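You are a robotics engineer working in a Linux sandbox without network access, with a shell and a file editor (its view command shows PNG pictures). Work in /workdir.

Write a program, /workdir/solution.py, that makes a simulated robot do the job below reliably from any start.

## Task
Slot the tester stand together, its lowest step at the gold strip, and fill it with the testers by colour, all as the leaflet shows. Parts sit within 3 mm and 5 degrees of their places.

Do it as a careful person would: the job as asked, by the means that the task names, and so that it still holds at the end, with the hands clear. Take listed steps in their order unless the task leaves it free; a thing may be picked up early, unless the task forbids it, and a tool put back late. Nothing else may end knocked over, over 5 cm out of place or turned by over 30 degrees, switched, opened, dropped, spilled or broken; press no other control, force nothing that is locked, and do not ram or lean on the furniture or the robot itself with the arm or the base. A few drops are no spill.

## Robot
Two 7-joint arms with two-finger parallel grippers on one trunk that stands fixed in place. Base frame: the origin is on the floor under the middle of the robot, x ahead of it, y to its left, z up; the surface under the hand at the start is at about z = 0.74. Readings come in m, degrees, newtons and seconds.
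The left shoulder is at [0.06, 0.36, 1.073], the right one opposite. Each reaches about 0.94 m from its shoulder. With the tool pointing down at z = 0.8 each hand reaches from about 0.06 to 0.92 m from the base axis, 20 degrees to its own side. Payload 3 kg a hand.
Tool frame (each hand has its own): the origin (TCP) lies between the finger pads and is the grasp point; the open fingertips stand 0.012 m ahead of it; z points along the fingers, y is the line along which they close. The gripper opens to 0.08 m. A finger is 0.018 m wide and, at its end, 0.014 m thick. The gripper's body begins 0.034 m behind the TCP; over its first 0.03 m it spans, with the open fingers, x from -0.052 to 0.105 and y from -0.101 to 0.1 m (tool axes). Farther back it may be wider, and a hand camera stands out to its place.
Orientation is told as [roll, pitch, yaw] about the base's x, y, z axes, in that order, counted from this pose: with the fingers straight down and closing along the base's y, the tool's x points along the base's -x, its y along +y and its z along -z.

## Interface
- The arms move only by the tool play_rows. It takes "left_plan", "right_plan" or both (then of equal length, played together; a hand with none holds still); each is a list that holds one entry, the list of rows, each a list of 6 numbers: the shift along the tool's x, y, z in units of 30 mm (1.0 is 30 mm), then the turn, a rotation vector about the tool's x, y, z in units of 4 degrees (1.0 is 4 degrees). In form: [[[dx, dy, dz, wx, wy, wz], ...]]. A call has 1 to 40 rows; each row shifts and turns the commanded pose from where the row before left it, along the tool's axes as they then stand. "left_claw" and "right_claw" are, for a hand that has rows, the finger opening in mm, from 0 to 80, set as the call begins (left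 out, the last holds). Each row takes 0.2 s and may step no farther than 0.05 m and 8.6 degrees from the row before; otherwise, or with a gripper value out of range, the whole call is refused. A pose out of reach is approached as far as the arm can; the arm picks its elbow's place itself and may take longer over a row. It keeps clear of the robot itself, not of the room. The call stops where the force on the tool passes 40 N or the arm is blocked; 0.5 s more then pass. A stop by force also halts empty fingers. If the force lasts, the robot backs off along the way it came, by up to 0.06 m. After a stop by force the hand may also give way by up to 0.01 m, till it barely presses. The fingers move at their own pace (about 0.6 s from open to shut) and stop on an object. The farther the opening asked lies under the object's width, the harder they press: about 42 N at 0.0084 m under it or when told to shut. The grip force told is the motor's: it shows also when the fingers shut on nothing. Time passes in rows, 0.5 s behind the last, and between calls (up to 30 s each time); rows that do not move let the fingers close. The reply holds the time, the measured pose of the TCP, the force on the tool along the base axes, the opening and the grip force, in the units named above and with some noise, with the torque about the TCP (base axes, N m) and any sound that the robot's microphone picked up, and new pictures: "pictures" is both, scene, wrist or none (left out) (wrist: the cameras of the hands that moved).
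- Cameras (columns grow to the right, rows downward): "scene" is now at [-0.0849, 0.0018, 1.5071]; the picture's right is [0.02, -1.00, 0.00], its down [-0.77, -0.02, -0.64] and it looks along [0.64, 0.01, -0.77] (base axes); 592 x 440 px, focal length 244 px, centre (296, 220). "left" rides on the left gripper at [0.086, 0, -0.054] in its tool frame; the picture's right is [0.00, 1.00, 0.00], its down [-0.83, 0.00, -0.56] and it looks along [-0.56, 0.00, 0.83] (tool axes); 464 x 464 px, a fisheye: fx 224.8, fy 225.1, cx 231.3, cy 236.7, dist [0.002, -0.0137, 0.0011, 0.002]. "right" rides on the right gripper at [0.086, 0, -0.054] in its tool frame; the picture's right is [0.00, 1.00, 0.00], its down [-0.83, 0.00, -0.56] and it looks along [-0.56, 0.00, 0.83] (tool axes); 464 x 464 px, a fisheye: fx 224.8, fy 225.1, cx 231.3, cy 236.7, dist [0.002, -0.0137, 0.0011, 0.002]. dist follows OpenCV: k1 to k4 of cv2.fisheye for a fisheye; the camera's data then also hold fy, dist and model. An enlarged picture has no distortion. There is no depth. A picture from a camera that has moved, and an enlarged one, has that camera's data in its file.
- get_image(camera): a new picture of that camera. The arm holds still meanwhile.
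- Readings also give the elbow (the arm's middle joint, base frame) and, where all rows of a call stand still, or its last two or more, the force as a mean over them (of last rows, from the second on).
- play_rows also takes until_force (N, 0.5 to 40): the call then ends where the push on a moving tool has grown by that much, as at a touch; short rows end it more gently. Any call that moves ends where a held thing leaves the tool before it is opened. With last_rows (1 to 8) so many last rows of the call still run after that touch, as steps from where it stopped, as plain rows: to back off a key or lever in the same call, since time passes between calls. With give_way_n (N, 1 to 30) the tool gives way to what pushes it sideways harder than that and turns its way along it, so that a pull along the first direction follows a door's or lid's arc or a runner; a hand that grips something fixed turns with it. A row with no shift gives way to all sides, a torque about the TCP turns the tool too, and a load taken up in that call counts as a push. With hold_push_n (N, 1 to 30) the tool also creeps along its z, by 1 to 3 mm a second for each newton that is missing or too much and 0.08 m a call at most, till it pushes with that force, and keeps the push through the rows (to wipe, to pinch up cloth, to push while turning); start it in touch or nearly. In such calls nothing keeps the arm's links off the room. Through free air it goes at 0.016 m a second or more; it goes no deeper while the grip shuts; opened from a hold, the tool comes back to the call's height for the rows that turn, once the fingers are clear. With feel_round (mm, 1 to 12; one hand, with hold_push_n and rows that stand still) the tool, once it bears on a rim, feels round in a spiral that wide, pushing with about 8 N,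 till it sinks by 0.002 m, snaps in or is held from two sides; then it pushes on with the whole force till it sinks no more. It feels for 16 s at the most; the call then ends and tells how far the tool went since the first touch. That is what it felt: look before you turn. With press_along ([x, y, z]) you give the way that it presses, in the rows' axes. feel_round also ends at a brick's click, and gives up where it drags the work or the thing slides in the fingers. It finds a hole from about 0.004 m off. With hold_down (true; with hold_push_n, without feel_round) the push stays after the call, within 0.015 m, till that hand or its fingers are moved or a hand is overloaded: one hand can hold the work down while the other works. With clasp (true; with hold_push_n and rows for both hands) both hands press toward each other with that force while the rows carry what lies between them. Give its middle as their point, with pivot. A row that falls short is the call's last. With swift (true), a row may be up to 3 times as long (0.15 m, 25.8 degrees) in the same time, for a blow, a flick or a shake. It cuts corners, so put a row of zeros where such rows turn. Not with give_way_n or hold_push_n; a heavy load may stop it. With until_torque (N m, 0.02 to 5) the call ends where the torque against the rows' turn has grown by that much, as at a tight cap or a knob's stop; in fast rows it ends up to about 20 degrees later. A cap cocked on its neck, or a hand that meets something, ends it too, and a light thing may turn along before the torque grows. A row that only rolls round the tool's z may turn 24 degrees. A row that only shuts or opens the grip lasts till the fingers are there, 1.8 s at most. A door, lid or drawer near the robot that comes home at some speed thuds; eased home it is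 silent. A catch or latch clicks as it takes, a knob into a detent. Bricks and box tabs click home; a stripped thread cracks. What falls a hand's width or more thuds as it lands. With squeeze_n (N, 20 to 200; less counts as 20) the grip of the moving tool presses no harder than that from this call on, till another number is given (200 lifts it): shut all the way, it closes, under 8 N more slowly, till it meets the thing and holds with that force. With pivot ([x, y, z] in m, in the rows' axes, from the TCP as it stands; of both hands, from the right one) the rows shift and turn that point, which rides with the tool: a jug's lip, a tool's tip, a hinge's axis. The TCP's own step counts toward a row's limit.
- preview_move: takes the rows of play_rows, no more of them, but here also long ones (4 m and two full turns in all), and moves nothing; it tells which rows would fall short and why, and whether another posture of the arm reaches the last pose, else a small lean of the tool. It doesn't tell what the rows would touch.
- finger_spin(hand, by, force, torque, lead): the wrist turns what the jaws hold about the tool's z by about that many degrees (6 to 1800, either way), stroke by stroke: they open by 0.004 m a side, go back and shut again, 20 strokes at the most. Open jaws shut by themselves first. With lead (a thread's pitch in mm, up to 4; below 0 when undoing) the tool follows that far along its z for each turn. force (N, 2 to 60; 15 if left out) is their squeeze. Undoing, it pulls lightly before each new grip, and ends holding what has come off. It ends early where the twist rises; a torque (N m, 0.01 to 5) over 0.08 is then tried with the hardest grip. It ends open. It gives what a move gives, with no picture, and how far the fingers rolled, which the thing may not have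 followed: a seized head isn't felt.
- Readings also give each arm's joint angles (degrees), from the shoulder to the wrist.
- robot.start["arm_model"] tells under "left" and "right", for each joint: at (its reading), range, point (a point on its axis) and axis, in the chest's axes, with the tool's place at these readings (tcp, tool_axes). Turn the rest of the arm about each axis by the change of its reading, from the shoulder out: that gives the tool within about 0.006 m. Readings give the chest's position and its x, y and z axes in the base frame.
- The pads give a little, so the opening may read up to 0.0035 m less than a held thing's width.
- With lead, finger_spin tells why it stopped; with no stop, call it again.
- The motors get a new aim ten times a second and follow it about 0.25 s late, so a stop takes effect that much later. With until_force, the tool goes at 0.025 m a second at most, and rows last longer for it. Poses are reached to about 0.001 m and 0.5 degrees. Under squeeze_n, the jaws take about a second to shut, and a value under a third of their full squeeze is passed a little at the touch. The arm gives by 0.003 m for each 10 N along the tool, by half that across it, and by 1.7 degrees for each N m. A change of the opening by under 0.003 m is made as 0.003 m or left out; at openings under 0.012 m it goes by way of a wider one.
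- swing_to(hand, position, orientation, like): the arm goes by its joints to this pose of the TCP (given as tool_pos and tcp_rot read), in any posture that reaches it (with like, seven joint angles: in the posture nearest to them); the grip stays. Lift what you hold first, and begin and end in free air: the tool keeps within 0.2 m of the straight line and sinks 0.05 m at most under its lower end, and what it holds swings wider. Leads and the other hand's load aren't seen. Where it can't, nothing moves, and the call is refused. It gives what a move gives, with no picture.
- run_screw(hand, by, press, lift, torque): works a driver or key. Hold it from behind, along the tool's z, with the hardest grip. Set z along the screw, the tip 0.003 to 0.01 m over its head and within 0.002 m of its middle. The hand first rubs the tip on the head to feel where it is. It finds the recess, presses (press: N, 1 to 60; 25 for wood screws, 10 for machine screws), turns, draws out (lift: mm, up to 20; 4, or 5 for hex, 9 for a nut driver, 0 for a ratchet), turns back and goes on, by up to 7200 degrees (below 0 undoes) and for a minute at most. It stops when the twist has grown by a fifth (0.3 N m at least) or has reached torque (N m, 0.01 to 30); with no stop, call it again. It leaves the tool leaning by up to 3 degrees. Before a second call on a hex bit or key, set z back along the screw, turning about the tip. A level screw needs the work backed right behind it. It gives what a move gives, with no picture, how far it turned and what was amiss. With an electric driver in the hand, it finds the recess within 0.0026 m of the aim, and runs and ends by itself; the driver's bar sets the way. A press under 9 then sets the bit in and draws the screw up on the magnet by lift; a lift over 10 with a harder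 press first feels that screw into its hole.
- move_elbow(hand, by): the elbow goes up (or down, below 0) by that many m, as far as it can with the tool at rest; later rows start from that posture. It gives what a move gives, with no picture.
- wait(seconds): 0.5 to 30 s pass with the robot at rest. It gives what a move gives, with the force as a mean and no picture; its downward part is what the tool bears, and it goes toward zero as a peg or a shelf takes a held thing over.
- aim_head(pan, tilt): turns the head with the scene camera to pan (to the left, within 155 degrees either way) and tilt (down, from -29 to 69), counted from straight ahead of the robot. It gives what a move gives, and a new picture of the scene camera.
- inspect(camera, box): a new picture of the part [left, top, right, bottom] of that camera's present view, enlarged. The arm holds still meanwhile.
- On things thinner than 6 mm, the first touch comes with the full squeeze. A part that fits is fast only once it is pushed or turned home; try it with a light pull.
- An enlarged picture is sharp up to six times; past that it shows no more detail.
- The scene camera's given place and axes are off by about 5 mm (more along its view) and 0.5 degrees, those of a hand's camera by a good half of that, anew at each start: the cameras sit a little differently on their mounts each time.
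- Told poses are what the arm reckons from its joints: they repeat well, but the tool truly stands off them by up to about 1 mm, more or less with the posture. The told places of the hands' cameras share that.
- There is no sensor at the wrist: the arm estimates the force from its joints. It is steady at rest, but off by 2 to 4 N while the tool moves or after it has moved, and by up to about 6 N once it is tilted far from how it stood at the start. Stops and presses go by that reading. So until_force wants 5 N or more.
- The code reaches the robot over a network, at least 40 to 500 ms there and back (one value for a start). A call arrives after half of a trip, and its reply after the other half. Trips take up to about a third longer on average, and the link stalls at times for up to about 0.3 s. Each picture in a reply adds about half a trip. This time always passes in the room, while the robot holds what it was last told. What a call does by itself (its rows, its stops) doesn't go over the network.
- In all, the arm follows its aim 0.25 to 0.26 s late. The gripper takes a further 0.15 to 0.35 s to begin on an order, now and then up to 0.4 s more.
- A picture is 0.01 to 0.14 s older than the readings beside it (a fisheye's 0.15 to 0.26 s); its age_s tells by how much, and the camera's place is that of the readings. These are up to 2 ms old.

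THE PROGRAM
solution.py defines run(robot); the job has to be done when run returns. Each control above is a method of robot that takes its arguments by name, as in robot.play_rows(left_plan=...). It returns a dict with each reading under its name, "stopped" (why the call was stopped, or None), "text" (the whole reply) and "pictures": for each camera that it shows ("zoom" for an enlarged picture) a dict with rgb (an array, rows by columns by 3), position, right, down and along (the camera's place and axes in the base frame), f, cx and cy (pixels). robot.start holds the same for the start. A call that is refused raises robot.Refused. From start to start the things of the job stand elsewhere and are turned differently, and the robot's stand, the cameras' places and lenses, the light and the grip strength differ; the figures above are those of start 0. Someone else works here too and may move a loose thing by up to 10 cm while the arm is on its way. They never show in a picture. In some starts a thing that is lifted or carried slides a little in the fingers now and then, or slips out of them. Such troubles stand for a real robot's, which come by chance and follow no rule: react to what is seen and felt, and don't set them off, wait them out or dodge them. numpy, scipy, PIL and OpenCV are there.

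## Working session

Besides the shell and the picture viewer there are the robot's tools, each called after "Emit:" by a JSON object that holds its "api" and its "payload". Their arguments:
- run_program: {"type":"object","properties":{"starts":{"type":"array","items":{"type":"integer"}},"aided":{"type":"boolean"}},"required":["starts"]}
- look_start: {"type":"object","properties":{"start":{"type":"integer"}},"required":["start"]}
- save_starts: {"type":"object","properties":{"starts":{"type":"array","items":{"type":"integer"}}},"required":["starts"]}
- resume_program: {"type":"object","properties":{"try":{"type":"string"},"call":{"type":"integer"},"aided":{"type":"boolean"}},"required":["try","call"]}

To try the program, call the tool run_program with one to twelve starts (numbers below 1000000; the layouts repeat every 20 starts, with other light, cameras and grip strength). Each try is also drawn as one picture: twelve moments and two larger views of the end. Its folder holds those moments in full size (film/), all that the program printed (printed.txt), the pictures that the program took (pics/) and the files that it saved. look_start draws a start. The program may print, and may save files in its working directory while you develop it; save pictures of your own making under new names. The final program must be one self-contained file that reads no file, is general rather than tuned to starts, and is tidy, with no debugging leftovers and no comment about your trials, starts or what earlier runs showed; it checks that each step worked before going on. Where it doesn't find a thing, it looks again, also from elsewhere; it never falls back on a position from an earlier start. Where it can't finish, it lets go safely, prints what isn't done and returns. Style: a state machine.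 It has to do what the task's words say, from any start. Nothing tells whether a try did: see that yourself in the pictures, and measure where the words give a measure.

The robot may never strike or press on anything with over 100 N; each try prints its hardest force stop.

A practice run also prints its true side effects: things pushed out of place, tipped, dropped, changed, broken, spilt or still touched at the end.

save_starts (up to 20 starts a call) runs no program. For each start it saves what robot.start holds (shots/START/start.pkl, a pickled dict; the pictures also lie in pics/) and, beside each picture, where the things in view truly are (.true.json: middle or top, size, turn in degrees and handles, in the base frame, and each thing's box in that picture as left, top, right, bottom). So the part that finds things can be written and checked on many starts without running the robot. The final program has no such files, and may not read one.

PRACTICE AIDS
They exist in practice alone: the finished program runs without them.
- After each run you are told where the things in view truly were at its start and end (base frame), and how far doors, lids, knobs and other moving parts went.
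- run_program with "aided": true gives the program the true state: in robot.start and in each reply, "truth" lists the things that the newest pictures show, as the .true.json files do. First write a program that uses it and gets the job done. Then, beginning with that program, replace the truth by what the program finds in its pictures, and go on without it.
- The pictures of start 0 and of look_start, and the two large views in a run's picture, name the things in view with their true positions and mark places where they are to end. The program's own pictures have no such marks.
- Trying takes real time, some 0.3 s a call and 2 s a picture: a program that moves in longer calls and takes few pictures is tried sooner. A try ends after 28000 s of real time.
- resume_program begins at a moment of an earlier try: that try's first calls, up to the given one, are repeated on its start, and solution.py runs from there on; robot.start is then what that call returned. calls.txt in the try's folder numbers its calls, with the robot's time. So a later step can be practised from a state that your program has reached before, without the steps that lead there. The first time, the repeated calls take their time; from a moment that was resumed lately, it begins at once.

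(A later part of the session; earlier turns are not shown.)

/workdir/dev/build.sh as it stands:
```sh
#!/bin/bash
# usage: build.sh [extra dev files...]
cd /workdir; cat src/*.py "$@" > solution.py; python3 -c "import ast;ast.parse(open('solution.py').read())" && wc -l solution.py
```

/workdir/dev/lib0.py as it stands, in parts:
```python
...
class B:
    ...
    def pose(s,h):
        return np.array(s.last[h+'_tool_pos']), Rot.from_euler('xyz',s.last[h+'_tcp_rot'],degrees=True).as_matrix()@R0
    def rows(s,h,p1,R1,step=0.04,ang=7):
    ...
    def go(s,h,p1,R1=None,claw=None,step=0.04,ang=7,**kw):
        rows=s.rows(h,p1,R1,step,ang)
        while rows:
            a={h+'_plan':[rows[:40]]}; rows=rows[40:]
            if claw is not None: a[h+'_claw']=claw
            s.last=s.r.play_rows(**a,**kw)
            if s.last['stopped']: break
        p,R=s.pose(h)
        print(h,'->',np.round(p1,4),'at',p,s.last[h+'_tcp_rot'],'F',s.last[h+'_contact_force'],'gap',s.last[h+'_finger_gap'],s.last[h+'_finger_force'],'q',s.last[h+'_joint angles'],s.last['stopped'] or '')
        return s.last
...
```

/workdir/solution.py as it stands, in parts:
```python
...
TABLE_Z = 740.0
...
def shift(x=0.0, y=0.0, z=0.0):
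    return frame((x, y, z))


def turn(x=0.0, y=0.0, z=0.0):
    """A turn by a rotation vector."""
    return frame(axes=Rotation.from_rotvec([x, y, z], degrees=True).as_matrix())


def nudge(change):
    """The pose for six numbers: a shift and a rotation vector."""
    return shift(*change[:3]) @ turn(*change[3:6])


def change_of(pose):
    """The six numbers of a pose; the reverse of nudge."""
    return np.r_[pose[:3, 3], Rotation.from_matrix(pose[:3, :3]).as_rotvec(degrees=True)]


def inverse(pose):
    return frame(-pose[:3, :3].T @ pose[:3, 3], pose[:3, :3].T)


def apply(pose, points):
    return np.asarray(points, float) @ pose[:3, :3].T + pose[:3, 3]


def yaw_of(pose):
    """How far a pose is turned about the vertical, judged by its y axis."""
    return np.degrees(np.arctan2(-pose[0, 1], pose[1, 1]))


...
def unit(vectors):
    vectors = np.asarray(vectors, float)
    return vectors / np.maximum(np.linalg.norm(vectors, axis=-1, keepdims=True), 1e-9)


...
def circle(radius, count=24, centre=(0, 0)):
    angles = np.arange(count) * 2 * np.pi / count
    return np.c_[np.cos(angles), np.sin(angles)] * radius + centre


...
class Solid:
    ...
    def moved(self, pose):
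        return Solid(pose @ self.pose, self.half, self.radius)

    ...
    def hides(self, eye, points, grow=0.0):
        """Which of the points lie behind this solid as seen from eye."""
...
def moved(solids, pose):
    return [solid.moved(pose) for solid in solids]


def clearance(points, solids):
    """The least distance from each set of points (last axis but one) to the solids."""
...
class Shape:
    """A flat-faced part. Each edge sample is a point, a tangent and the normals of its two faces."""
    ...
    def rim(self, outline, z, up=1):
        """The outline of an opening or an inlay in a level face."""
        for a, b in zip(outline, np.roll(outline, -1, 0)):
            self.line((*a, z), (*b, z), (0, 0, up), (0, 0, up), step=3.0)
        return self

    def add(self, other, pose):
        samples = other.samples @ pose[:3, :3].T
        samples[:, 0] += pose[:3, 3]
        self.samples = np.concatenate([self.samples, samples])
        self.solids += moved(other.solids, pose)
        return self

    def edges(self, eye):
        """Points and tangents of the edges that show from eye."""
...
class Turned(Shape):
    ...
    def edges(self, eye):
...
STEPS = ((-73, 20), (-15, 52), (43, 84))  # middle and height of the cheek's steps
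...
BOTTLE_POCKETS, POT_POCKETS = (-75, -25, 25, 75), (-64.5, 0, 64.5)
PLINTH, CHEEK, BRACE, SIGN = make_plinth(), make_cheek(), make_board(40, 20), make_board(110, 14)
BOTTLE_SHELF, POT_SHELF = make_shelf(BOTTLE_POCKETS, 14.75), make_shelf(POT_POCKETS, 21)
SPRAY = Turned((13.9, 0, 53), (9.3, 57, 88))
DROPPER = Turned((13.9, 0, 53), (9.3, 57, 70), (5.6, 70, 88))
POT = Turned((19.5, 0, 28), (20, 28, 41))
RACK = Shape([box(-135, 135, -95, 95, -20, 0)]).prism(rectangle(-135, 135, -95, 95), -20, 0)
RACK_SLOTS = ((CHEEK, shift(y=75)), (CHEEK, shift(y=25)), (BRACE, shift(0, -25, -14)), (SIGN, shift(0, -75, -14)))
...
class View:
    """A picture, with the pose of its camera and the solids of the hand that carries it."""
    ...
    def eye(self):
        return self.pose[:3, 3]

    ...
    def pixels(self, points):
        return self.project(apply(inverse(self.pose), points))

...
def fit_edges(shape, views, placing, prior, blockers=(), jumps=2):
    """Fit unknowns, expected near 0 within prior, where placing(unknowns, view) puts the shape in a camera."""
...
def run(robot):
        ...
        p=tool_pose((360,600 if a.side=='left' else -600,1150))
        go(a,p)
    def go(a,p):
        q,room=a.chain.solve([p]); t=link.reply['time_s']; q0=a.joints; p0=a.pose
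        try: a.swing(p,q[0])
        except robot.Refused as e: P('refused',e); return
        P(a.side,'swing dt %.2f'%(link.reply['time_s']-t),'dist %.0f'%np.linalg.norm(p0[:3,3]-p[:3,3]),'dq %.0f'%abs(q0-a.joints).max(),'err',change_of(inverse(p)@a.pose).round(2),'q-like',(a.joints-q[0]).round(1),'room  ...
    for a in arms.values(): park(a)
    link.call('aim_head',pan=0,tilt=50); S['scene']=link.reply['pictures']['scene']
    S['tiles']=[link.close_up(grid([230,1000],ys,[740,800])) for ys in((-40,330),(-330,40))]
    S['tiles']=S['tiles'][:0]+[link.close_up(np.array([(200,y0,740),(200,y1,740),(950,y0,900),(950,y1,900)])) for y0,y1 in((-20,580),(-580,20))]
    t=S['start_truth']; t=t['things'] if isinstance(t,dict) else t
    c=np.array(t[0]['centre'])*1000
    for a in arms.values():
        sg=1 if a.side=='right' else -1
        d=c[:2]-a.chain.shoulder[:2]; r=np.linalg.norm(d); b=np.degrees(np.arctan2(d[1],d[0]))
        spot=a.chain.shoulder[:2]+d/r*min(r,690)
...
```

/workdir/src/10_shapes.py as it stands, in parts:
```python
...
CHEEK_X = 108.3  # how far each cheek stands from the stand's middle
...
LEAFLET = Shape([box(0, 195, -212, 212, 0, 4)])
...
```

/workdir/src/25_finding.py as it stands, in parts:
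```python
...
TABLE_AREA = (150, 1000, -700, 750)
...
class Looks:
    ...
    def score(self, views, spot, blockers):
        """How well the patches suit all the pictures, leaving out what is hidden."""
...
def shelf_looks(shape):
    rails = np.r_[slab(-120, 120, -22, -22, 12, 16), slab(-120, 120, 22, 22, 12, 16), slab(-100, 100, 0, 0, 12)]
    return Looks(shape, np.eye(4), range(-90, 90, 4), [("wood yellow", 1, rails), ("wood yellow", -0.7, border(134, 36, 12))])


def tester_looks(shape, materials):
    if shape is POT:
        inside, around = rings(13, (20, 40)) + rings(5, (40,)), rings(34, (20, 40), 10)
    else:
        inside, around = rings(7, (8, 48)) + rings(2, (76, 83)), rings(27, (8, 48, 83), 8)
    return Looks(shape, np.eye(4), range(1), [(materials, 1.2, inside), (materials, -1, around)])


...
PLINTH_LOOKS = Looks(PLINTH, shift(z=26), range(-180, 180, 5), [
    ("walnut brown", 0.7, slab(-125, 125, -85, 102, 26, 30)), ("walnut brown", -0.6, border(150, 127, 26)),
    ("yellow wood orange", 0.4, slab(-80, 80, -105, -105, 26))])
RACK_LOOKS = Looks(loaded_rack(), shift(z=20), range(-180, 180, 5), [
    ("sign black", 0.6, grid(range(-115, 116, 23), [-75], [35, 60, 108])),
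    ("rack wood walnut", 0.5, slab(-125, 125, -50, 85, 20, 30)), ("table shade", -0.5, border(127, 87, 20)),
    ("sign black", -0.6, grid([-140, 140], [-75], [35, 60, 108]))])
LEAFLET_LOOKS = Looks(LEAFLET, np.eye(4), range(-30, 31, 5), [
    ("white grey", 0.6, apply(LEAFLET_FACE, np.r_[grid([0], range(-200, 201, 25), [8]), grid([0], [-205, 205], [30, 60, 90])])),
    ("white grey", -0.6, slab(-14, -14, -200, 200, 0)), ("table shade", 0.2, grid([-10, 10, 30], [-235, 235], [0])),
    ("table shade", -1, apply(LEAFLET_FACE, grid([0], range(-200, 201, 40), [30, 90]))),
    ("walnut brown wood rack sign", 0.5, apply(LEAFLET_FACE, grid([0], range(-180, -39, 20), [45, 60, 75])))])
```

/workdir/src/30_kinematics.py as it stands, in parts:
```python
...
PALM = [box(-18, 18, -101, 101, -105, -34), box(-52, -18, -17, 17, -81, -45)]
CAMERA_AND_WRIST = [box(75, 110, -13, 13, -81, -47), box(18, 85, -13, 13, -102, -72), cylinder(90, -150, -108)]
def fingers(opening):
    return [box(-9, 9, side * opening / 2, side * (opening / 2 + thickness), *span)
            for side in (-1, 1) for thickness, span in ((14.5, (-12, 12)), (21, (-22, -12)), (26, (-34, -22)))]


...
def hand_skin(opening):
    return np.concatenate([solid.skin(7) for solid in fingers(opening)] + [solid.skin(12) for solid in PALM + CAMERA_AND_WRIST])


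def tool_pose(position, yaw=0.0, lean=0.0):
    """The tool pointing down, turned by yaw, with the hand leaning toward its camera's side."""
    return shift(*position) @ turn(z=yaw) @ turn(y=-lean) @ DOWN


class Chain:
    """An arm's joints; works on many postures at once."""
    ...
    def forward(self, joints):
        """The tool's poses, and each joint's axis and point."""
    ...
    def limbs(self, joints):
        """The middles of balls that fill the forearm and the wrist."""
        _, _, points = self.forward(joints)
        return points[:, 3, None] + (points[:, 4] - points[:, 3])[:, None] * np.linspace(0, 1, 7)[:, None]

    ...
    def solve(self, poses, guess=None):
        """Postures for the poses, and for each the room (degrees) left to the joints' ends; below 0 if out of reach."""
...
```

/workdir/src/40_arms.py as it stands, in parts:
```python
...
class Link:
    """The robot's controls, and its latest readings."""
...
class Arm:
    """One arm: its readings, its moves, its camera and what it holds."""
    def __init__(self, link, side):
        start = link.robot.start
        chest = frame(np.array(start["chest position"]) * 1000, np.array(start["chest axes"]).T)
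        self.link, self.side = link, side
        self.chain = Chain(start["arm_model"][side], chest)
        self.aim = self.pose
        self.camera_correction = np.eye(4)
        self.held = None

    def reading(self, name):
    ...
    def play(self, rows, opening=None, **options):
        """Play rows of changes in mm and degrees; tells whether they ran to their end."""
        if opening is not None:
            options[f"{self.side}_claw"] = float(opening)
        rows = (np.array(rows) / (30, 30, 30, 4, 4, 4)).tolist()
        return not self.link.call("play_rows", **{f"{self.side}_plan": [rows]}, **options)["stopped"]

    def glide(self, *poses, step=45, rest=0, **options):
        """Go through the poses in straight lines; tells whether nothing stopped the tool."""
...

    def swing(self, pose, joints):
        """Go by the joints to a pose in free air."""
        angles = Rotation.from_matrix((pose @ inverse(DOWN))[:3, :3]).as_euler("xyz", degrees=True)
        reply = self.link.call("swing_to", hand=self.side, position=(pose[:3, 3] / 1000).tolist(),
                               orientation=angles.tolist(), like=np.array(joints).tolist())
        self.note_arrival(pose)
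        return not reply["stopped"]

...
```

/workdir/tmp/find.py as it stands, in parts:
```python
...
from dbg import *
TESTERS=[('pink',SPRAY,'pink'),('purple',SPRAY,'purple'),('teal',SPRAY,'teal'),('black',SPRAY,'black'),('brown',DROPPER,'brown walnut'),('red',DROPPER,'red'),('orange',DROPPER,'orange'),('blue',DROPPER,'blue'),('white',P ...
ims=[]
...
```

```bash
cd /workdir
cat > src/50_world.py <<'E'

# ---------------------------------------------------------------------------------------------------
# The things of the job, and where they are
# ---------------------------------------------------------------------------------------------------

# The leaflet's steps from the top one down, each from left to right as seen from the gold strip.
LEAFLET_ROWS = (
    ("spray", SPRAY, BOTTLE_POCKETS, ("pink", "purple", "teal", "black")),
    ("dropper", DROPPER, BOTTLE_POCKETS, ("brown", "red", "orange", "blue")),
    ("pot", POT, POT_POCKETS, ("white", "yellow", "green")),
)
TESTER_MATERIALS = {"black": "black sign", "brown": "brown walnut"}
POCKET_FLOOR = 3


@dataclass
class Grip:
    tool: np.ndarray  # the tool's pose in the thing's frame
    width: float      # the gap between the fingers when they hold it
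    opening: float    # the gap while they go round it
    cost: float = 0.0


@dataclass(eq=False)
class Thing:
    name: str
    shape: Shape
    looks: Looks = None
    grips: list = ()
    turns: tuple = (0,)       # turns about its upright axis that leave it the same
    seat: np.ndarray = None   # its place on the plinth
    depth: float = 0.0        # how far it slides down into that place
    supports: tuple = ()      # the things that take it there
    parent: object = None     # the plinth, the rack or the arm that bears it; None on the table
    local: np.ndarray = None  # its pose on the parent; None while it is not found
    failures: int = 0

    @property
    def pose(self):
        return self.local if self.parent is None else self.parent.pose @ self.local

    @property
    def is_round(self):
        return isinstance(self.shape, Turned)

    def set(self, pose, parent=None):
        self.parent, self.local = parent, pose if parent is None else inverse(parent.pose) @ pose


def make_parts(plinth):
    """The stand's parts, in the order in which they go on."""
    cheek_grips = [Grip(tool_pose((24, 0, 76), 0, 20), 9, 26), Grip(tool_pose((24, 0, 76), 0, 30), 9, 26, 0.3),
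                   Grip(tool_pose((24, 0, 76), 180, -24), 9, 26, 1.0)]
    cheeks = tuple(Thing(f"{side} cheek", CHEEK, None, cheek_grips, (0,), shift(x, 5) @ turn(z=90), 14, (plinth,))
                   for side, x in (("left", -CHEEK_X), ("right", CHEEK_X)))
    brace_grips = [Grip(tool_pose((-50, 0, 33), 0, lean), 6, 24, abs(lean) / 50) for lean in (0, 12, -10)]
    brace = Thing("cross brace", BRACE, None, brace_grips, (0, 180), shift(0, 10, 12), 40, cheeks)
    sign_grips = [Grip(tool_pose((-55, 0, 98), 0, 20), 6, 24)]
    sign = Thing("header sign", SIGN, None, sign_grips, (0, 180), shift(0, 92, 99), 36, cheeks)
    shelves = []
    for name, (middle, height) in zip(("pot shelf", "middle shelf", "top shelf"), STEPS):
        shape, webs = (POT_SHELF, (-32, 32)) if name == "pot shelf" else (BOTTLE_SHELF, (0, -50, 50))
        grips = [Grip(tool_pose((x, 0, 16.5), 90), 26.5, 35, abs(x) / 100) for x in webs]
        shelves.append(Thing(name, shape, shelf_looks(shape), grips, (0, 180), shift(0, middle + 5, height), 12, cheeks))
    return [*cheeks, brace, *shelves, sign]


def make_testers(shelves):
    """The testers, in the order in which they go in."""
    testers = []
    for (kind, shape, pockets, colours), shelf in zip(LEAFLET_ROWS, shelves[::-1]):
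        height, width = (31, 39.5) if shape is POT else (69.5, 18.5)
        grips = [Grip(tool_pose((0, 0, height), 0, lean), width, width + 13, abs(lean - 20) / 40) for lean in (20, 28, 10, 0)]
        for x, colour in zip(pockets, colours):
            testers.append(Thing(f"{colour} {kind}", shape, tester_looks(shape, TESTER_MATERIALS.get(colour, colour)), grips,
                                 tuple(range(0, 360, 15)), shelf.seat @ shift(x, 0, POCKET_FLOOR), 12 - POCKET_FLOOR, (shelf,)))
    return testers


class World:
    """What is known of the table, kept up to date from the pictures."""

    def __init__(self):
        self.plinth = Thing("plinth", PLINTH, PLINTH_LOOKS)
        self.rack = Thing("rack", RACK, RACK_LOOKS)
        self.leaflet = Thing("leaflet", LEAFLET, LEAFLET_LOOKS)
        self.parts = make_parts(self.plinth)
        self.cheeks, self.brace, self.shelves, self.sign = self.parts[:2], self.parts[2], self.parts[3:6], self.parts[6]
        self.testers = make_testers(self.shelves)
        self.things = [self.plinth, self.rack, self.leaflet] + self.parts + self.testers

    def children(self, parent):
        return [thing for thing in self.things if thing.parent is parent and thing.local is not None]

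    def solids(self, without=()):
        return [solid for thing in self.things if thing.local is not None and thing not in without
                for solid in moved(thing.shape.solids, thing.pose)]

    def fit_group(self, members, root, views, prior, jumps=2):
        """Measure the pose of root by the edges of members, which are root itself or things that it bears."""
        shape = Shape()
        for member in members:
            shape.add(member.shape, inverse(root.pose) @ member.pose)
        return fit_pose(shape, views, root.pose, prior, self.solids(members), jumps=jumps)

    def measure(self, thing, views, within=5.0):
        """Measure a thing that stands on the table, with all that it bears."""
        if thing.is_round:
            return fit_pose(thing.shape, views, thing.pose, (within, within, 0, 0, 0, 0), self.solids([thing]))
        members = [thing] + [child for child in self.children(thing) if not child.is_round]
        return self.fit_group(members, thing, views, (within, within, 0, 0, 0, 0.4 * within))

    def find(self, thing, views, area=TABLE_AREA):
        """Look for a thing on the table; tells whether it was found."""
        found = thing.looks.find(views, self.solids([thing] + self.children(thing)), area)
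        if thing in self.shelves:
            found = [(merit, pose) for merit, pose in found if shelf_kind(views, pose) is thing.shape]
        if not found or found[0][0] < 0.3:
            return False
        thing.set(found[0][1])
        if thing is self.rack:
            for part, (_, slot) in zip([*self.cheeks, self.brace, self.sign], RACK_SLOTS):
                if part.local is None:
                    part.parent, part.local = thing, slot
        return True

    def track(self, thing, view):
        """Follow a thing that stands on the table in a new picture; tells whether the picture shows it."""
        fit = self.measure(thing, [view])
        if fit.count < 25:
            return False
        blockers = self.solids([thing] + self.children(thing))
        if fit.quality > 0.5 and (not thing.is_round or thing.looks.score([view], fit.pose, blockers) > 0.3):
            thing.set(fit.pose)
            return True
        x, y = thing.pose[:2, 3]
        return self.find(thing, [view], (x - 130, x + 130, y - 130, y + 130))

    def track_around(self, point, view, target):
        """Follow the target and what stands near the point; tells whether the picture shows the target."""
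        shown = target is None or self.track(target, view)
        for thing in self.children(None):
            if thing not in (target, self.leaflet) and np.linalg.norm(thing.pose[:2, 3] - point[:2]) < 200:
                self.track(thing, view)
        return shown
E
cat >> src/25_finding.py <<'E'


def shelf_kind(views, pose):
    """The shelf whose pockets suit the pictures best."""
    def quality(pockets, radius):
        rims = Shape()
        for x in pockets:
            rims.rim(circle(radius, 32, (x, 0)), 12)
        return fit_pose(rims, views, pose, (1, 1, 0, 0, 0, 0), jumps=0).quality

    return POT_SHELF if quality(POT_POCKETS, 21) > quality(BOTTLE_POCKETS, 14.85) else BOTTLE_SHELF
E
cat > src/60_planning.py <<'E'

# ---------------------------------------------------------------------------------------------------
# Planning: which arm, which grip, which way
# ---------------------------------------------------------------------------------------------------

LEAST_ROOM = 5.0    # degrees to a joint's end
LEAST_GAP = 3.0     # between the hand and what it must not touch
SEAT_TURNS = {0: 0.0, 12: 0.15, -12: 0.15, 24: 0.4, -24: 0.4}  # a tester goes in with the camera toward the gold strip


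def raised(pose, height):
    return shift(z=height) @ pose


def distance(a, b):
    return float(np.linalg.norm(a[:3, 3] - b[:3, 3]))


def spread(points, poses):
    return points @ poses[:, :3, :3].transpose(0, 2, 1) + poses[:, None, :3, 3]


@dataclass
class Plan:
    """One thing's way: the arm takes it, turned by turn, with the grip, and sets it at the goal."""
    thing: Thing
    arm: Arm
    grip: Grip
    turn: float
    goal: np.ndarray = None  # on the plinth if seating, else in the base frame
    seating: bool = False

    @property
    def pick(self):
        return self.thing.pose @ turn(z=self.turn) @ self.grip.tool


class Planner:
    def __init__(self, world, arms):
        self.world, self.arms = world, arms

    def room(self, arm, poses):
        """The joints' room at each pose and on the way down to it, and the postures there."""
        poses = np.array(poses)
        joints, room = arm.chain.solve(np.concatenate([poses, raised(poses, 120)]))
        return room.reshape(2, -1).min(0), joints[:len(poses)]

    def rate(self, arm, poses, opening, solids):
        """How well the arm can work at each pose, from 0 to 2; far below 0 where it can't."""
        room, joints = self.room(arm, poses)
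        merits, reached = np.full(len(room), -99.0), room > LEAST_ROOM
        if reached.any():
            skins = spread(hand_skin(opening), np.array(poses)[reached])
            gaps = np.minimum(clearance(skins, solids), skins[..., 2].min(1) - TABLE_Z + 12)
            gaps = np.minimum(gaps, clearance(arm.chain.limbs(joints[reached]), solids) - Chain.LIMB_RADIUS)
            merits[reached] = np.where(gaps > LEAST_GAP, np.minimum(room[reached], 30) / 30 + np.minimum(gaps, 15) / 15, -99)
        return merits

    def seat_goals(self, thing):
        """The poses on the plinth in which a thing may be seated, with their costs."""
        if thing.is_round:
            return [(thing.seat @ turn(z=90 + yaw), cost) for yaw, cost in SEAT_TURNS.items()]
        return [(thing.seat @ turn(z=yaw), yaw / 600) for yaw in thing.turns]

    def plan(self, thing, arms, goals, seating=False, ignoring=()):
        """The best plan that brings a thing to one of the goals, or None."""
        solids = self.world.solids([thing, *ignoring])
        base = self.world.plinth.pose if seating else np.eye(4)
        best, best_merit = None, -10
        for arm in arms:
            for grip in thing.grips:
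                picks = [thing.pose @ turn(z=yaw) @ grip.tool for yaw in thing.turns]
                swings = np.array([np.linalg.norm(change_of(inverse(arm.aim) @ pick)[3:]) for pick in picks])
                takes = self.rate(arm, picks, grip.opening, solids) - swings / 500
                if takes.max() < -10:
                    continue
                puts = np.zeros(1)
                if goals:
                    puts = self.rate(arm, [base @ goal @ grip.tool for goal, _ in goals], grip.opening, solids)
                    puts -= [cost for _, cost in goals]
                merit = takes.max() + puts.max() - grip.cost - distance(arm.aim, picks[0]) / 3000
                if merit > best_merit:
                    goal = goals[puts.argmax()][0] if goals else None
                    best, best_merit = Plan(thing, arm, grip, thing.turns[takes.argmax()], goal, seating), merit
        return best

    def plan_seating(self, thing, arms=None, ignoring=()):
        return self.plan(thing, arms or self.arms, self.seat_goals(thing), True, ignoring)

    def route(self, arm, goal):
        """The lowest clear way over to the goal: the pose to rise to, and the (pose, posture) of each swing."""
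        held = self.world.children(arm)
        skin = np.concatenate([hand_skin(round(arm.gap))[::3]] + [apply(thing.local, thing.shape.skin) for thing in held])
        solids = self.world.solids(held)
        for other in self.arms:
            if other is not arm:
                solids += moved(fingers(other.gap) + PALM + CAMERA_AND_WRIST, other.pose)
        shares = np.linspace(0, 1, 25)
        margins = 18 + 17 * np.minimum(1, 5 * np.minimum(shares, 1 - shares))
        for height in range(int(min(arm.aim[2, 3], goal[2, 3])), 1250, 25):
            start, end = (raised(pose, max(0, height - pose[2, 3])) for pose in (arm.aim, goal))
            first, last = arm.chain.solve([start], arm.joints)[0][0], arm.chain.solve([end])[0][0]
            joints = first + shares[:, None] * (last - first)
            tools = arm.chain.forward(joints)[0]
            skins = spread(skin, tools)
            gaps = np.minimum(clearance(skins, solids), skins[..., 2].min(1) - TABLE_Z)
            gaps = np.minimum(gaps, clearance(arm.chain.limbs(joints), solids) - Chain.LIMB_RADIUS + 10)
            if (gaps > margins).all():
                break
        line = start[:3, 3] + shares[:, None] * (end[:3, 3] - start[:3, 3])
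        strays = np.linalg.norm(tools[:, :3, 3] - line, axis=1).max() > 150
        sinks = tools[:, 2, 3].min() < min(start[2, 3], end[2, 3]) - 35
        return start, [(tools[12], joints[12])] * int(strays or sinks) + [(end, last)]
E
cat > src/70_job.py <<'E'

# ---------------------------------------------------------------------------------------------------
# The job
# ---------------------------------------------------------------------------------------------------

MOST_FAILURES = 6


class Job:
    """A state machine: each state is a method that returns the next one."""

    def __init__(self, robot):
        self.link = Link(robot)
        self.left, self.right = self.arms = [Arm(self.link, side) for side in ("left", "right")]
        self.world = World()
        self.planner = Planner(self.world, self.arms)
        self.scene_correction = np.eye(4)
        self.table_views = []
        self.plan = None

    def run(self):
        state = self.survey
        while state:
            state = state()

    # -- Moves and looks that the states share ------------------------------------------------------

    def other(self, arm):
        return self.right if arm is self.left else self.left

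    def travel(self, arm, goal):
        """Rise, and swing over to a pose at or above the goal."""
        if distance(arm.aim, goal) < 3 and np.linalg.norm(change_of(inverse(arm.aim) @ goal)[3:]) < 2:
            return True
        start, swings = self.planner.route(arm, goal)
        if distance(start, arm.aim) > 1 and not arm.glide(start):
            return False
        return all(arm.swing(pose, joints) for pose, joints in swings)

    def park(self, arm):
        side = 1 if arm is self.left else -1
        if distance(arm.aim, shift(360, side * 600, 1130)) > 10:
            yaw = -side * 90 if self.world.children(arm) else 0
            self.travel(arm, tool_pose((360, side * 600, 1130), yaw, 20 * bool(yaw)))

    def scene_pictures(self):
        """Enlarged pictures of the table's left and right half, with the arms out of the way."""
        for arm in self.arms:
            self.park(arm)
        self.link.call("aim_head", pan=0, tilt=50)
        return [self.link.close_up(np.array([(200, y, TABLE_Z) for y in ys] + [(950, y, 900) for y in ys]))
                for ys in ((-20, 580), (-580, 20))]

    def viewpoint(self, arm, point, yaw, height=200):
        """A pose within reach from which the hand's camera, turned by yaw from the arm's bearing, sees the point."""
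        way = point[:2] - arm.chain.shoulder[:2]
        yaw = np.degrees(np.arctan2(way[1], way[0])) + yaw * (1 if arm is self.right else -1)
        spots = [point[:2] - unit(way) * back for back in range(0, 400, 20)]
        poses = [tool_pose((*spot, TABLE_Z + height), yaw, -10) @ shift(x=-25) for spot in spots]
        return poses[int(np.argmax(self.planner.rate(arm, poses, 80, self.world.solids()) > 1.3))]

    # -- States -------------------------------------------------------------------------------------

    def survey(self):
        """Find the big things from the head, and set all three cameras right against the plinth."""
        world = self.world
        pictures = self.scene_pictures()
        for thing in (world.plinth, world.rack, world.leaflet):
            world.find(thing, [View(picture) for picture in pictures])
        views = []
        for arm in self.arms:
            taken = []
            for yaw in (-40, 40, 120):
                self.travel(arm, self.viewpoint(arm, world.plinth.pose[:3, 3], yaw))
                taken.append(arm.look())
            self.park(arm)
            world.plinth.set(world.measure(world.plinth, taken, 8).pose)
            arm.camera_correction = self.calibrate(taken, (2.5, 2.5, 2.5, 0.4, 0.4, 0.4), 2.0)
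            views += taken
        scene = [View(picture) for picture in pictures]
        self.scene_correction = self.calibrate(scene, (5, 5, 7, 0.5, 0.5, 0.5), 0.0)
        self.table_views = scene
        for thing in (world.rack, world.leaflet, *world.shelves, *world.testers):
            world.find(thing, scene)
        return self.choose

    def calibrate(self, views, prior, play):
        """Correct the views' camera, and the plinth's pose by about play; gives the correction."""
        plinth = self.world.plinth
        change, _, _ = fit_edges(PLINTH, views, lambda c, view: inverse(view.told @ nudge(c[:6])) @ plinth.pose @ nudge(c[6:]),
                                 (*prior, play, play, 0, 0, 0, play / 4), self.world.solids([plinth]))
        plinth.set(plinth.pose @ nudge(change[6:]))
        for view in views:
            view.pose = view.told @ nudge(change[:6])
        return nudge(change[:6])

    def choose(self):
        """Plan the next step."""
        world = self.world
        waiting = [thing for thing in world.parts + world.testers if thing.parent is not world.plinth]
        if not waiting:
            return self.finish
        thing, sign = waiting[0], world.sign
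        if thing.failures >= MOST_FAILURES or thing.local is None:
            return self.finish
        if thing.parent in self.arms:
            self.plan = self.planner.plan_held(thing)
            return self.put if self.plan else self.finish
        if thing is world.brace and sign.parent is world.rack:
            self.plan = self.planner.plan(sign, self.arms, [])
            return self.take if self.plan else self.finish
        free = [arm for arm in self.arms if not world.children(arm)]
        self.plan = self.planner.plan_seating(thing, free)
        if self.plan:
            return self.take
        return self.hand_over if sign.parent in self.arms else self.finish

    def failed(self, thing):
        thing.failures += 1
        return self.choose

    def take(self):
        """Look at the thing from close above, grip it and lift it."""
        world, plan = self.world, self.plan
        arm, thing = plan.arm, plan.thing
        self.park(self.other(arm))
        hover = self.hover_over(plan)
        self.travel(arm, hover)
        view = arm.look(hover, opening=plan.grip.opening)
        if not world.track_around(hover[:3, 3], view, thing.parent or thing):
            return self.failed(thing)
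        if distance(self.hover_over(plan), hover) > 15 or not self.planner.is_clear(plan):
            return self.failed(thing)
        if not self.grasp(plan):
            return self.failed(thing)
        arm.glide(raised(arm.aim, 25), step=10)
        return self.put if plan.goal is not None else self.choose

    def hover_over(self, plan):
        """The pose over the grip at which the fingertips are well above the thing and any tester."""
        top = max(apply(plan.thing.pose, plan.thing.shape.skin)[:, 2].max() - 40 * (plan.thing.shape is CHEEK), TABLE_Z + 90)
        return raised(plan.pick, top + 30 - plan.pick[2, 3])

    def grasp(self, plan):
        """Go down from the hover and shut the fingers; tells whether they hold the thing."""
        arm, grip, hover = plan.arm, plan.grip, self.hover_over(plan)
        arm.glide(hover, raised(plan.pick, min(36, hover[2, 3] - plan.pick[2, 3])), step=25)
        arm.glide(plan.pick, until_force=10)
        if distance(arm.pose, plan.pick) < 4:
            arm.set_fingers(0)
            if abs(arm.gap + 0.8 - grip.width) < 2.5:
                plan.thing.set(plan.thing.pose @ turn(z=plan.turn), arm)
                return True
            arm.set_fingers(grip.opening)
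        arm.glide(hover)
        return False

    def hand_over(self):
        """Pass the sign to the other hand."""
        sign = self.world.sign
        giver, taker = sign.parent, self.other(sign.parent)
        meeting = shift(470, 0, 960) @ turn(z=90 if giver is self.right else -90)
        self.park(taker)
        self.travel(giver, meeting @ inverse(sign.local))
        self.measure_hold(giver, giver.look(meeting @ inverse(sign.local)))
        plan = Plan(sign, taker, sign.grips[0], 180)
        hover = self.hover_over(plan)
        self.travel(taker, hover)
        view = taker.look(hover, opening=plan.grip.opening)
        hand = moved(fingers(giver.gap) + PALM, giver.pose)
        fit = fit_pose(SIGN, [view], sign.pose, (2, 2, 1.5, 0.3, 0.5, 0.5), hand)
        sign.set(fit.pose, giver)
        if not self.grasp(plan):
            return self.failed(sign)
        giver.set_fingers(plan.grip.opening + 10)
        giver.glide(giver.aim @ shift(z=-60))
        self.park(giver)
        return self.choose

    def measure_hold(self, arm, view):
        """Measure how the thing sits in the fingers; tells whether it is there."""
        thing, = self.world.children(arm)
        still = fit_pose(thing.shape, [view], thing.pose, (1, 1, 0.6, 0.4, 0.5, 0.4), pivot=inverse(thing.local))
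        slid = fit_pose(thing.shape, [view], thing.pose, (5, 1, 5, 0.6, 6, 0.6), pivot=inverse(thing.local))
        fit = slid if slid.quality > still.quality + 0.08 else still
        thing.set(fit.pose, arm)
        return fit.quality > 0.3

    def measure_goal(self, plan, view):
        """The pose in which the thing is to be set down."""
        world = self.world
        if not plan.seating:
            return plan.goal
        world.track(world.plinth, view)
        fit = world.fit_group(plan.thing.supports, world.plinth, [view], (0.8, 0.8, 0.3, 0, 0, 0.3), jumps=1)
        return (fit.pose if fit.quality > 0.4 else world.plinth.pose) @ plan.goal

    def put(self):
        """Carry the thing over its goal, line it up by the camera and slide it down."""
        world, plan = self.world, self.plan
        arm, thing = plan.arm, plan.thing
        self.park(self.other(arm))
        goal = world.plinth.pose @ plan.goal if plan.seating else plan.goal
        self.travel(arm, raised(goal, thing.depth + 40) @ inverse(thing.local))
        for stage in range(2):
            low = raised(goal, thing.depth + 14) @ inverse(thing.local)
            view = arm.look(*[raised(low, arm.aim[2, 3] - low[2, 3]), low][:2 * stage], step=30)
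            if arm.gap < 2 or not self.measure_hold(arm, view):
                thing.parent = thing.local = None
                return self.failed(thing)
            goal = self.measure_goal(plan, view)
        home = goal @ inverse(thing.local)
        if not self.slide_in(arm, home, thing.depth):
            arm.glide(raised(home, thing.depth + 14), step=10)
            return self.failed(thing)
        arm.set_fingers(plan.grip.opening)
        thing.set(world.plinth.pose @ plan.goal if plan.seating else goal, world.plinth if plan.seating else None)
        return self.check

    def slide_in(self, arm, home, depth):
        """Lower the held thing to home, feeling round if it catches; tells whether it got there."""
        arm.glide(raised(home, depth + 6), rest=1)
        arm.glide(raised(home, -2), until_force=8)
        if arm.pose[2, 3] - home[2, 3] > 2.5:
            arm.press(12, feel_round=3)
        return arm.pose[2, 3] - home[2, 3] < 2.5

    def check(self):
        """Back away and see whether the thing stands where it should."""
        world, plan = self.world, self.plan
        arm, thing = plan.arm, plan.thing
        view = arm.look(raised(arm.aim, 55), step=20)
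        if plan.seating:
            world.track(world.plinth, view)
            fit = fit_pose(thing.shape, [view], thing.pose, (2, 2, 3, 1, 1, 1), world.solids([thing]))
        return self.choose

    def finish(self):
        for arm in self.arms:
            self.park(arm)
        undone = [thing.name for thing in self.world.parts + self.world.testers if thing.parent is not self.world.plinth]
        print("Not done: " + ", ".join(undone) if undone else "The stand is built and filled.")


def run(robot):
    Job(robot).run()
E
python3 - <<'E'
s=open('src/40_arms.py').read()
s=s.replace('''        self.held = None
''','')
s=s.replace('''    def swing(self''','''    def set_fingers(self, opening):
        self.play([np.zeros(6)], opening)

    def press(self, force, **options):
        """Push straight down with a force."""
        self.play([np.zeros(6)] * 3, hold_push_n=force, press_along=(-self.aim[2, :3]).tolist(), **options)
        self.aim = self.pose

    def swing(self''')
open('src/40_arms.py','w').write(s)
s=open('src/60_planning.py').read()
s=s.replace('''    def route(self''','''    def plan_held(self, thing):
        """The best way to seat a thing as it sits in the fingers, or None."""
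        arm, grip, goals = thing.parent, thing.grips[0], self.seat_goals(thing)
        poses = [self.world.plinth.pose @ goal @ inverse(thing.local) for goal, _ in goals]
        merits = self.rate(arm, poses, grip.opening, self.world.solids([thing])) - [cost for _, cost in goals]
        return Plan(thing, arm, grip, 0, goals[merits.argmax()][0], True) if merits.max() > -10 else None

    def is_clear(self, plan):
        return self.rate(plan.arm, [plan.pick], plan.grip.opening, self.world.solids([plan.thing]))[0] > -10

    def route(self''')
open('src/60_planning.py','w').write(s)
E
cat > dev/log.py <<'E'


# ===================== DEV LOGGING (not part of the final program) =====================
import time as _time, pickle as _pickle, traceback as _tb
_log=open('log.txt','w'); _J=[None]; _n=[0]; _fits=[]; _calls=[0]
np.set_printoptions(precision=1,suppress=True,linewidth=200)
def L(*a):
    t=_J[0].link.reply['time_s'] if _J[0] else 0
    print('%5.1f #%d'%(t,_calls[0]),*a,file=_log,flush=True)
def _six(p): return np.r_[p[:3,3],yaw_of(p)]
_NAMES={id(v):k for k,v in list(globals().items()) if isinstance(v,Shape)}
_fit_pose=fit_pose
def fit_pose(shape,views,pose,prior,blockers=(),pivot=np.eye(4),jumps=2):
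    f=_fit_pose(shape,views,pose,prior,blockers,pivot,jumps)
    if len(views)==1 and hasattr(views[0],'tag'):
        L('      fit',_NAMES.get(id(shape),'group%d'%len(shape.solids)),'pr',prior[0],'d',change_of(inverse(pose@pivot)@f.pose@pivot),'q %.2f'%f.quality,f.count)
        v=views[0]
        if not hasattr(v,'ov'): v.ov=cv2.resize((v.rgb[...,::-1]*255).astype(np.uint8),None,fx=2,fy=2,interpolation=cv2.INTER_CUBIC)
        P,_=shape.edges(apply(inverse(f.pose),v.eye)); P=apply(f.pose,P); ok=np.ones(len(P),bool)
        for s in list(blockers)+v.hand: ok&=~s.hides(v.eye,P+unit(v.eye-P),-0.2)
        for u in (v.pixels(P[ok])+0.5)*2-0.5:
            if 0<=u[0]<v.ov.shape[1]-1 and 0<=u[1]<v.ov.shape[0]-1: v.ov[int(u[1]+.5),int(u[0]+.5)]=(0,255,0) if f.quality>0.5 else (0,0,255)
        _dirty[v.tag]=v
    return f
_dirty={}
def _flush():
    for k,v in _dirty.items(): cv2.imwrite('ov_%03d.jpg'%k,v.ov,[1,88])
    _dirty.clear()
_look=Arm.look
def look(self,*a,**k):
    v=_look(self,*a,**k); v.tag=_calls[0]; L('   LOOK',self.side,v.tag); _snap(v); return v
Arm.look=look
def _snap(v):
    J=_J[0]; W=J.world
    st={'things':[(t.name,None if t.local is None else t.pose,getattr(t.parent,'name',getattr(t.parent,'side',None))) for t in W.things],
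        'corr':{a.side:a.camera_correction for a in J.arms},'scene':J.scene_correction,'tools':{a.side:(a.pose,a.gap,a.joints) for a in J.arms},
        'truth':J.link.reply.get('truth')}
    _pickle.dump(st,open('st_%03d.pkl'%_calls[0],'wb'))
_call=Link.call
def call(self,control,**a):
    _flush(); _calls[0]+=1
    try: r=_call(self,control,**a)
    except Exception as e: L('   REFUSED',control,e); raise
    side=a.get('hand') or ('left' if 'left_plan' in a else 'right')
    if control!='aim_head':
        opt={k:v for k,v in a.items() if k in('until_force','hold_push_n','feel_round','left_claw','right_claw')}
        extra=[l for l in r['text'].split('\n') if not l.startswith(('time_s','left_','right_','chest','head pan')) and l.strip()]
        L('   ',control[:5],side[0],len(a.get(side+'_plan',[[]])[0]),opt or '',np.array(r[side+'_tool_pos'])*1000,np.array(r[side+'_tcp_rot']),'F',np.array(r[side+'_contact_force']),'gap %.1f'%(r[side+'_finger_gap']*1000),r['stopped'] or '',' | '.join(extra)[:260])
    return r
Link.call=call
_close=Link.close_up
def close_up(self,p): _calls[0]+=1; return _close(self,p)
Link.close_up=close_up
_find=World.find
def find(self,thing,views,area=TABLE_AREA):
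    r=_find(self,thing,views,area); L('   find',thing.name,r,_six(thing.pose) if r else '','near' if area!=TABLE_AREA else ''); return r
World.find=find
_slide=Job.slide_in
def slide_in(self,arm,home,*a):
    L('   home',home[:3,3]); r=_slide(self,arm,home,*a); L('   SLIDE',self.plan.thing.name,r,'end-home',arm.pose[:3,3]-home[:3,3]); return r
Job.slide_in=slide_in
def _wrap(name):
    f=getattr(Job,name)
    def g(self,*a,**k):
        p=self.plan; t=_time.process_time()
        L('STATE',name,*((p.thing.name,p.arm.side,'turn',p.turn,'grip',[i for i,x in enumerate(p.thing.grips) if x is p.grip],'seating',p.seating) if p and name not in('choose',) else ()))
        r=f(self,*a,**k); _flush()
        if name=='survey': L('corr',[change_of(a.camera_correction) for a in self.arms],change_of(self.scene_correction),'plinth',_six(self.world.plinth.pose))
        return r
    setattr(Job,name,g)
for _s in ('survey','choose','take','put','check','hand_over','finish','failed','search','draw_plinth','review','press_home','lost','lay_down'):
    if hasattr(Job,_s): _wrap(_s)
def run(robot):
    _J[0]=Job(robot)
    if 'dev_setup' in globals(): dev_setup(_J[0])
    try: _J[0].run()
    except BaseException: L(_tb.format_exc()); raise
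    finally: _flush()
E
cat > dev/stop1.py <<'E'

def dev_setup(J):
    ch=J.choose
    def choose():
        if all(t.parent is J.world.plinth for t in J.world.cheeks): return J.finish
        return ch()
    J.choose=choose
E
dev/build.sh dev/log.py dev/stop1.py
```

```text
1414 solution.py
```

Emit:
{"api": "run_program", "payload": {"starts": [42,44]}}

```text
start 42: the program ran to its end; ended at 98 s after 53 calls; force stops 0; side effects: none; picture: runs/011_start42/film.png
truly, at the start (base frame, m): stand plinth middle [0.591, 0.016, 0.753], turned -101.0 degrees; stepped cheek middle [0.59, -0.181, 0.82], turned 2.0 degrees; stepped cheek middle [0.592, -0.231, 0.82], turned 2.0 degrees; cross brace middle [0.594, -0.281, 0.766], turned 2.0 degrees; header sign middle [0.596, -0.331, 0.801], turned 2.0 degrees; tester pot middle [0.433, -0.407, 0.76], turned -12.0 degrees; tester pot middle [0.34, 0.242, 0.76], turned -74.0 degrees; tester pot middle [0.373, -0.21, 0.76], turned 105.0 degrees; pot shelf middle [0.588, 0.322, 0.746], turned -1.0 degrees; tester dropper middle [0.413, 0.209, 0.784], turned -92.0 degrees; tester dropper middle [0.642, -0.395, 0.784], turned -61.0 degrees; tester dropper middle [0.346, -0.117, 0.784], turned 28.0 degrees; tester dropper middle [0.413, -0.121, 0.784], turned 5.0 degrees; bottle shelf middle [0.589, 0.222, 0.746], turned 2.0 degrees; tester spray middle [0.41, -0.046, 0.784], turned -177.0 degrees; tester spray middle [0.513, -0.436, 0.784], turned -116.0 degrees
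truly, at the end (base frame, m): stand plinth middle [0.591, 0.016, 0.753], turned -101.0 degrees; stepped cheek middle [0.618, 0.121, 0.826], turned -12.0 degrees; stepped cheek middle [0.575, -0.091, 0.826], turned -11.0 degrees; cross brace middle [0.594, -0.281, 0.766], turned 2.0 degrees; header sign middle [0.596, -0.331, 0.801], turned 2.0 degrees; tester pot middle [0.433, -0.407, 0.76], turned -12.0 degrees; tester pot middle [0.34, 0.242, 0.76], turned -74.0 degrees; tester pot middle [0.373, -0.21, 0.76], turned 105.0 degrees; pot shelf middle [0.588, 0.322, 0.746], turned -1.0 degrees; tester dropper middle [0.413, 0.209, 0.784], turned -92.0 degrees; tester dropper middle [0.642, -0.395, 0.784], turned -61.0 degrees; tester dropper middle [0.346, -0.117, 0.784], turned 28.0 degrees; tester dropper middle [0.413, -0.121, 0.784], turned 5.0 degrees; bottle shelf middle [0.589, 0.222, 0.746], turned 2.0 degrees; tester spray middle [0.41, -0.046, 0.784], turned -177.0 degrees; tester spray middle [0.513, -0.436, 0.784], turned -116.0 degrees
Not done: cross brace, pot shelf, middle shelf, top shelf, header sign, pink spray, purple spray, teal spray, black spray, brown dropper, red dropper, orange dropper, blue dropper, white pot, yellow pot, green pot

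start 44: the program ran to its end; ended at 144 s after 60 calls; force stops 0; side effects: none; picture: runs/011_start44/film.png
truly, at the start (base frame, m): stand plinth middle [0.592, -0.071, 0.753], turned -86.0 degrees; stepped cheek middle [0.632, -0.265, 0.82], turned -1.0 degrees; stepped cheek middle [0.631, -0.315, 0.82], turned -1.0 degrees; cross brace middle [0.629, -0.365, 0.766], turned -1.0 degrees; header sign middle [0.628, -0.415, 0.801], turned -1.0 degrees; tester pot middle [0.422, -0.031, 0.76], turned 132.0 degrees; tester pot middle [0.355, 0.161, 0.76], turned -76.0 degrees; tester pot middle [0.347, -0.376, 0.76], turned 179.0 degrees; pot shelf middle [0.604, 0.214, 0.746], turned 0.0 degrees; tester dropper middle [0.401, 0.284, 0.784], turned -179.0 degrees; tester dropper middle [0.407, -0.422, 0.784], turned -167.0 degrees; tester dropper middle [0.33, -0.268, 0.784], turned 80.0 degrees; tester dropper middle [0.373, 0.098, 0.784], turned -157.0 degrees; bottle shelf middle [0.567, 0.128, 0.746], turned -2.0 degrees; tester spray middle [0.424, -0.296, 0.784], turned 43.0 degrees; tester spray middle [0.353, -0.158, 0.784], turned 22.0 degrees
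truly, at the end (base frame, m): stand plinth middle [0.591, -0.072, 0.753], turned -87.0 degrees; stepped cheek middle [0.59, 0.036, 0.826], turned 3.0 degrees; stepped cheek middle [0.602, -0.18, 0.826], turned 3.0 degrees; cross brace middle [0.629, -0.365, 0.766], turned -1.0 degrees; header sign middle [0.628, -0.415, 0.801], turned -1.0 degrees; tester pot middle [0.422, -0.031, 0.76], turned 132.0 degrees; tester pot middle [0.355, 0.161, 0.76], turned -76.0 degrees; tester pot middle [0.347, -0.376, 0.76], turned 179.0 degrees; pot shelf middle [0.604, 0.214, 0.746], turned 0.0 degrees; tester dropper middle [0.401, 0.284, 0.784], turned -179.0 degrees; tester dropper middle [0.407, -0.422, 0.784], turned -167.0 degrees; tester dropper middle [0.33, -0.268, 0.784], turned 80.0 degrees; tester dropper middle [0.373, 0.098, 0.784], turned -157.0 degrees; bottle shelf middle [0.567, 0.128, 0.746], turned -2.0 degrees; tester spray middle [0.424, -0.296, 0.784], turned 43.0 degrees; tester spray middle [0.353, -0.158, 0.784], turned 22.0 degrees
Not done: cross brace, pot shelf, middle shelf, top shelf, header sign, pink spray, purple spray, teal spray, black spray, brown dropper, red dropper, orange dropper, blue dropper, white pot, yellow pot, green pot
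```

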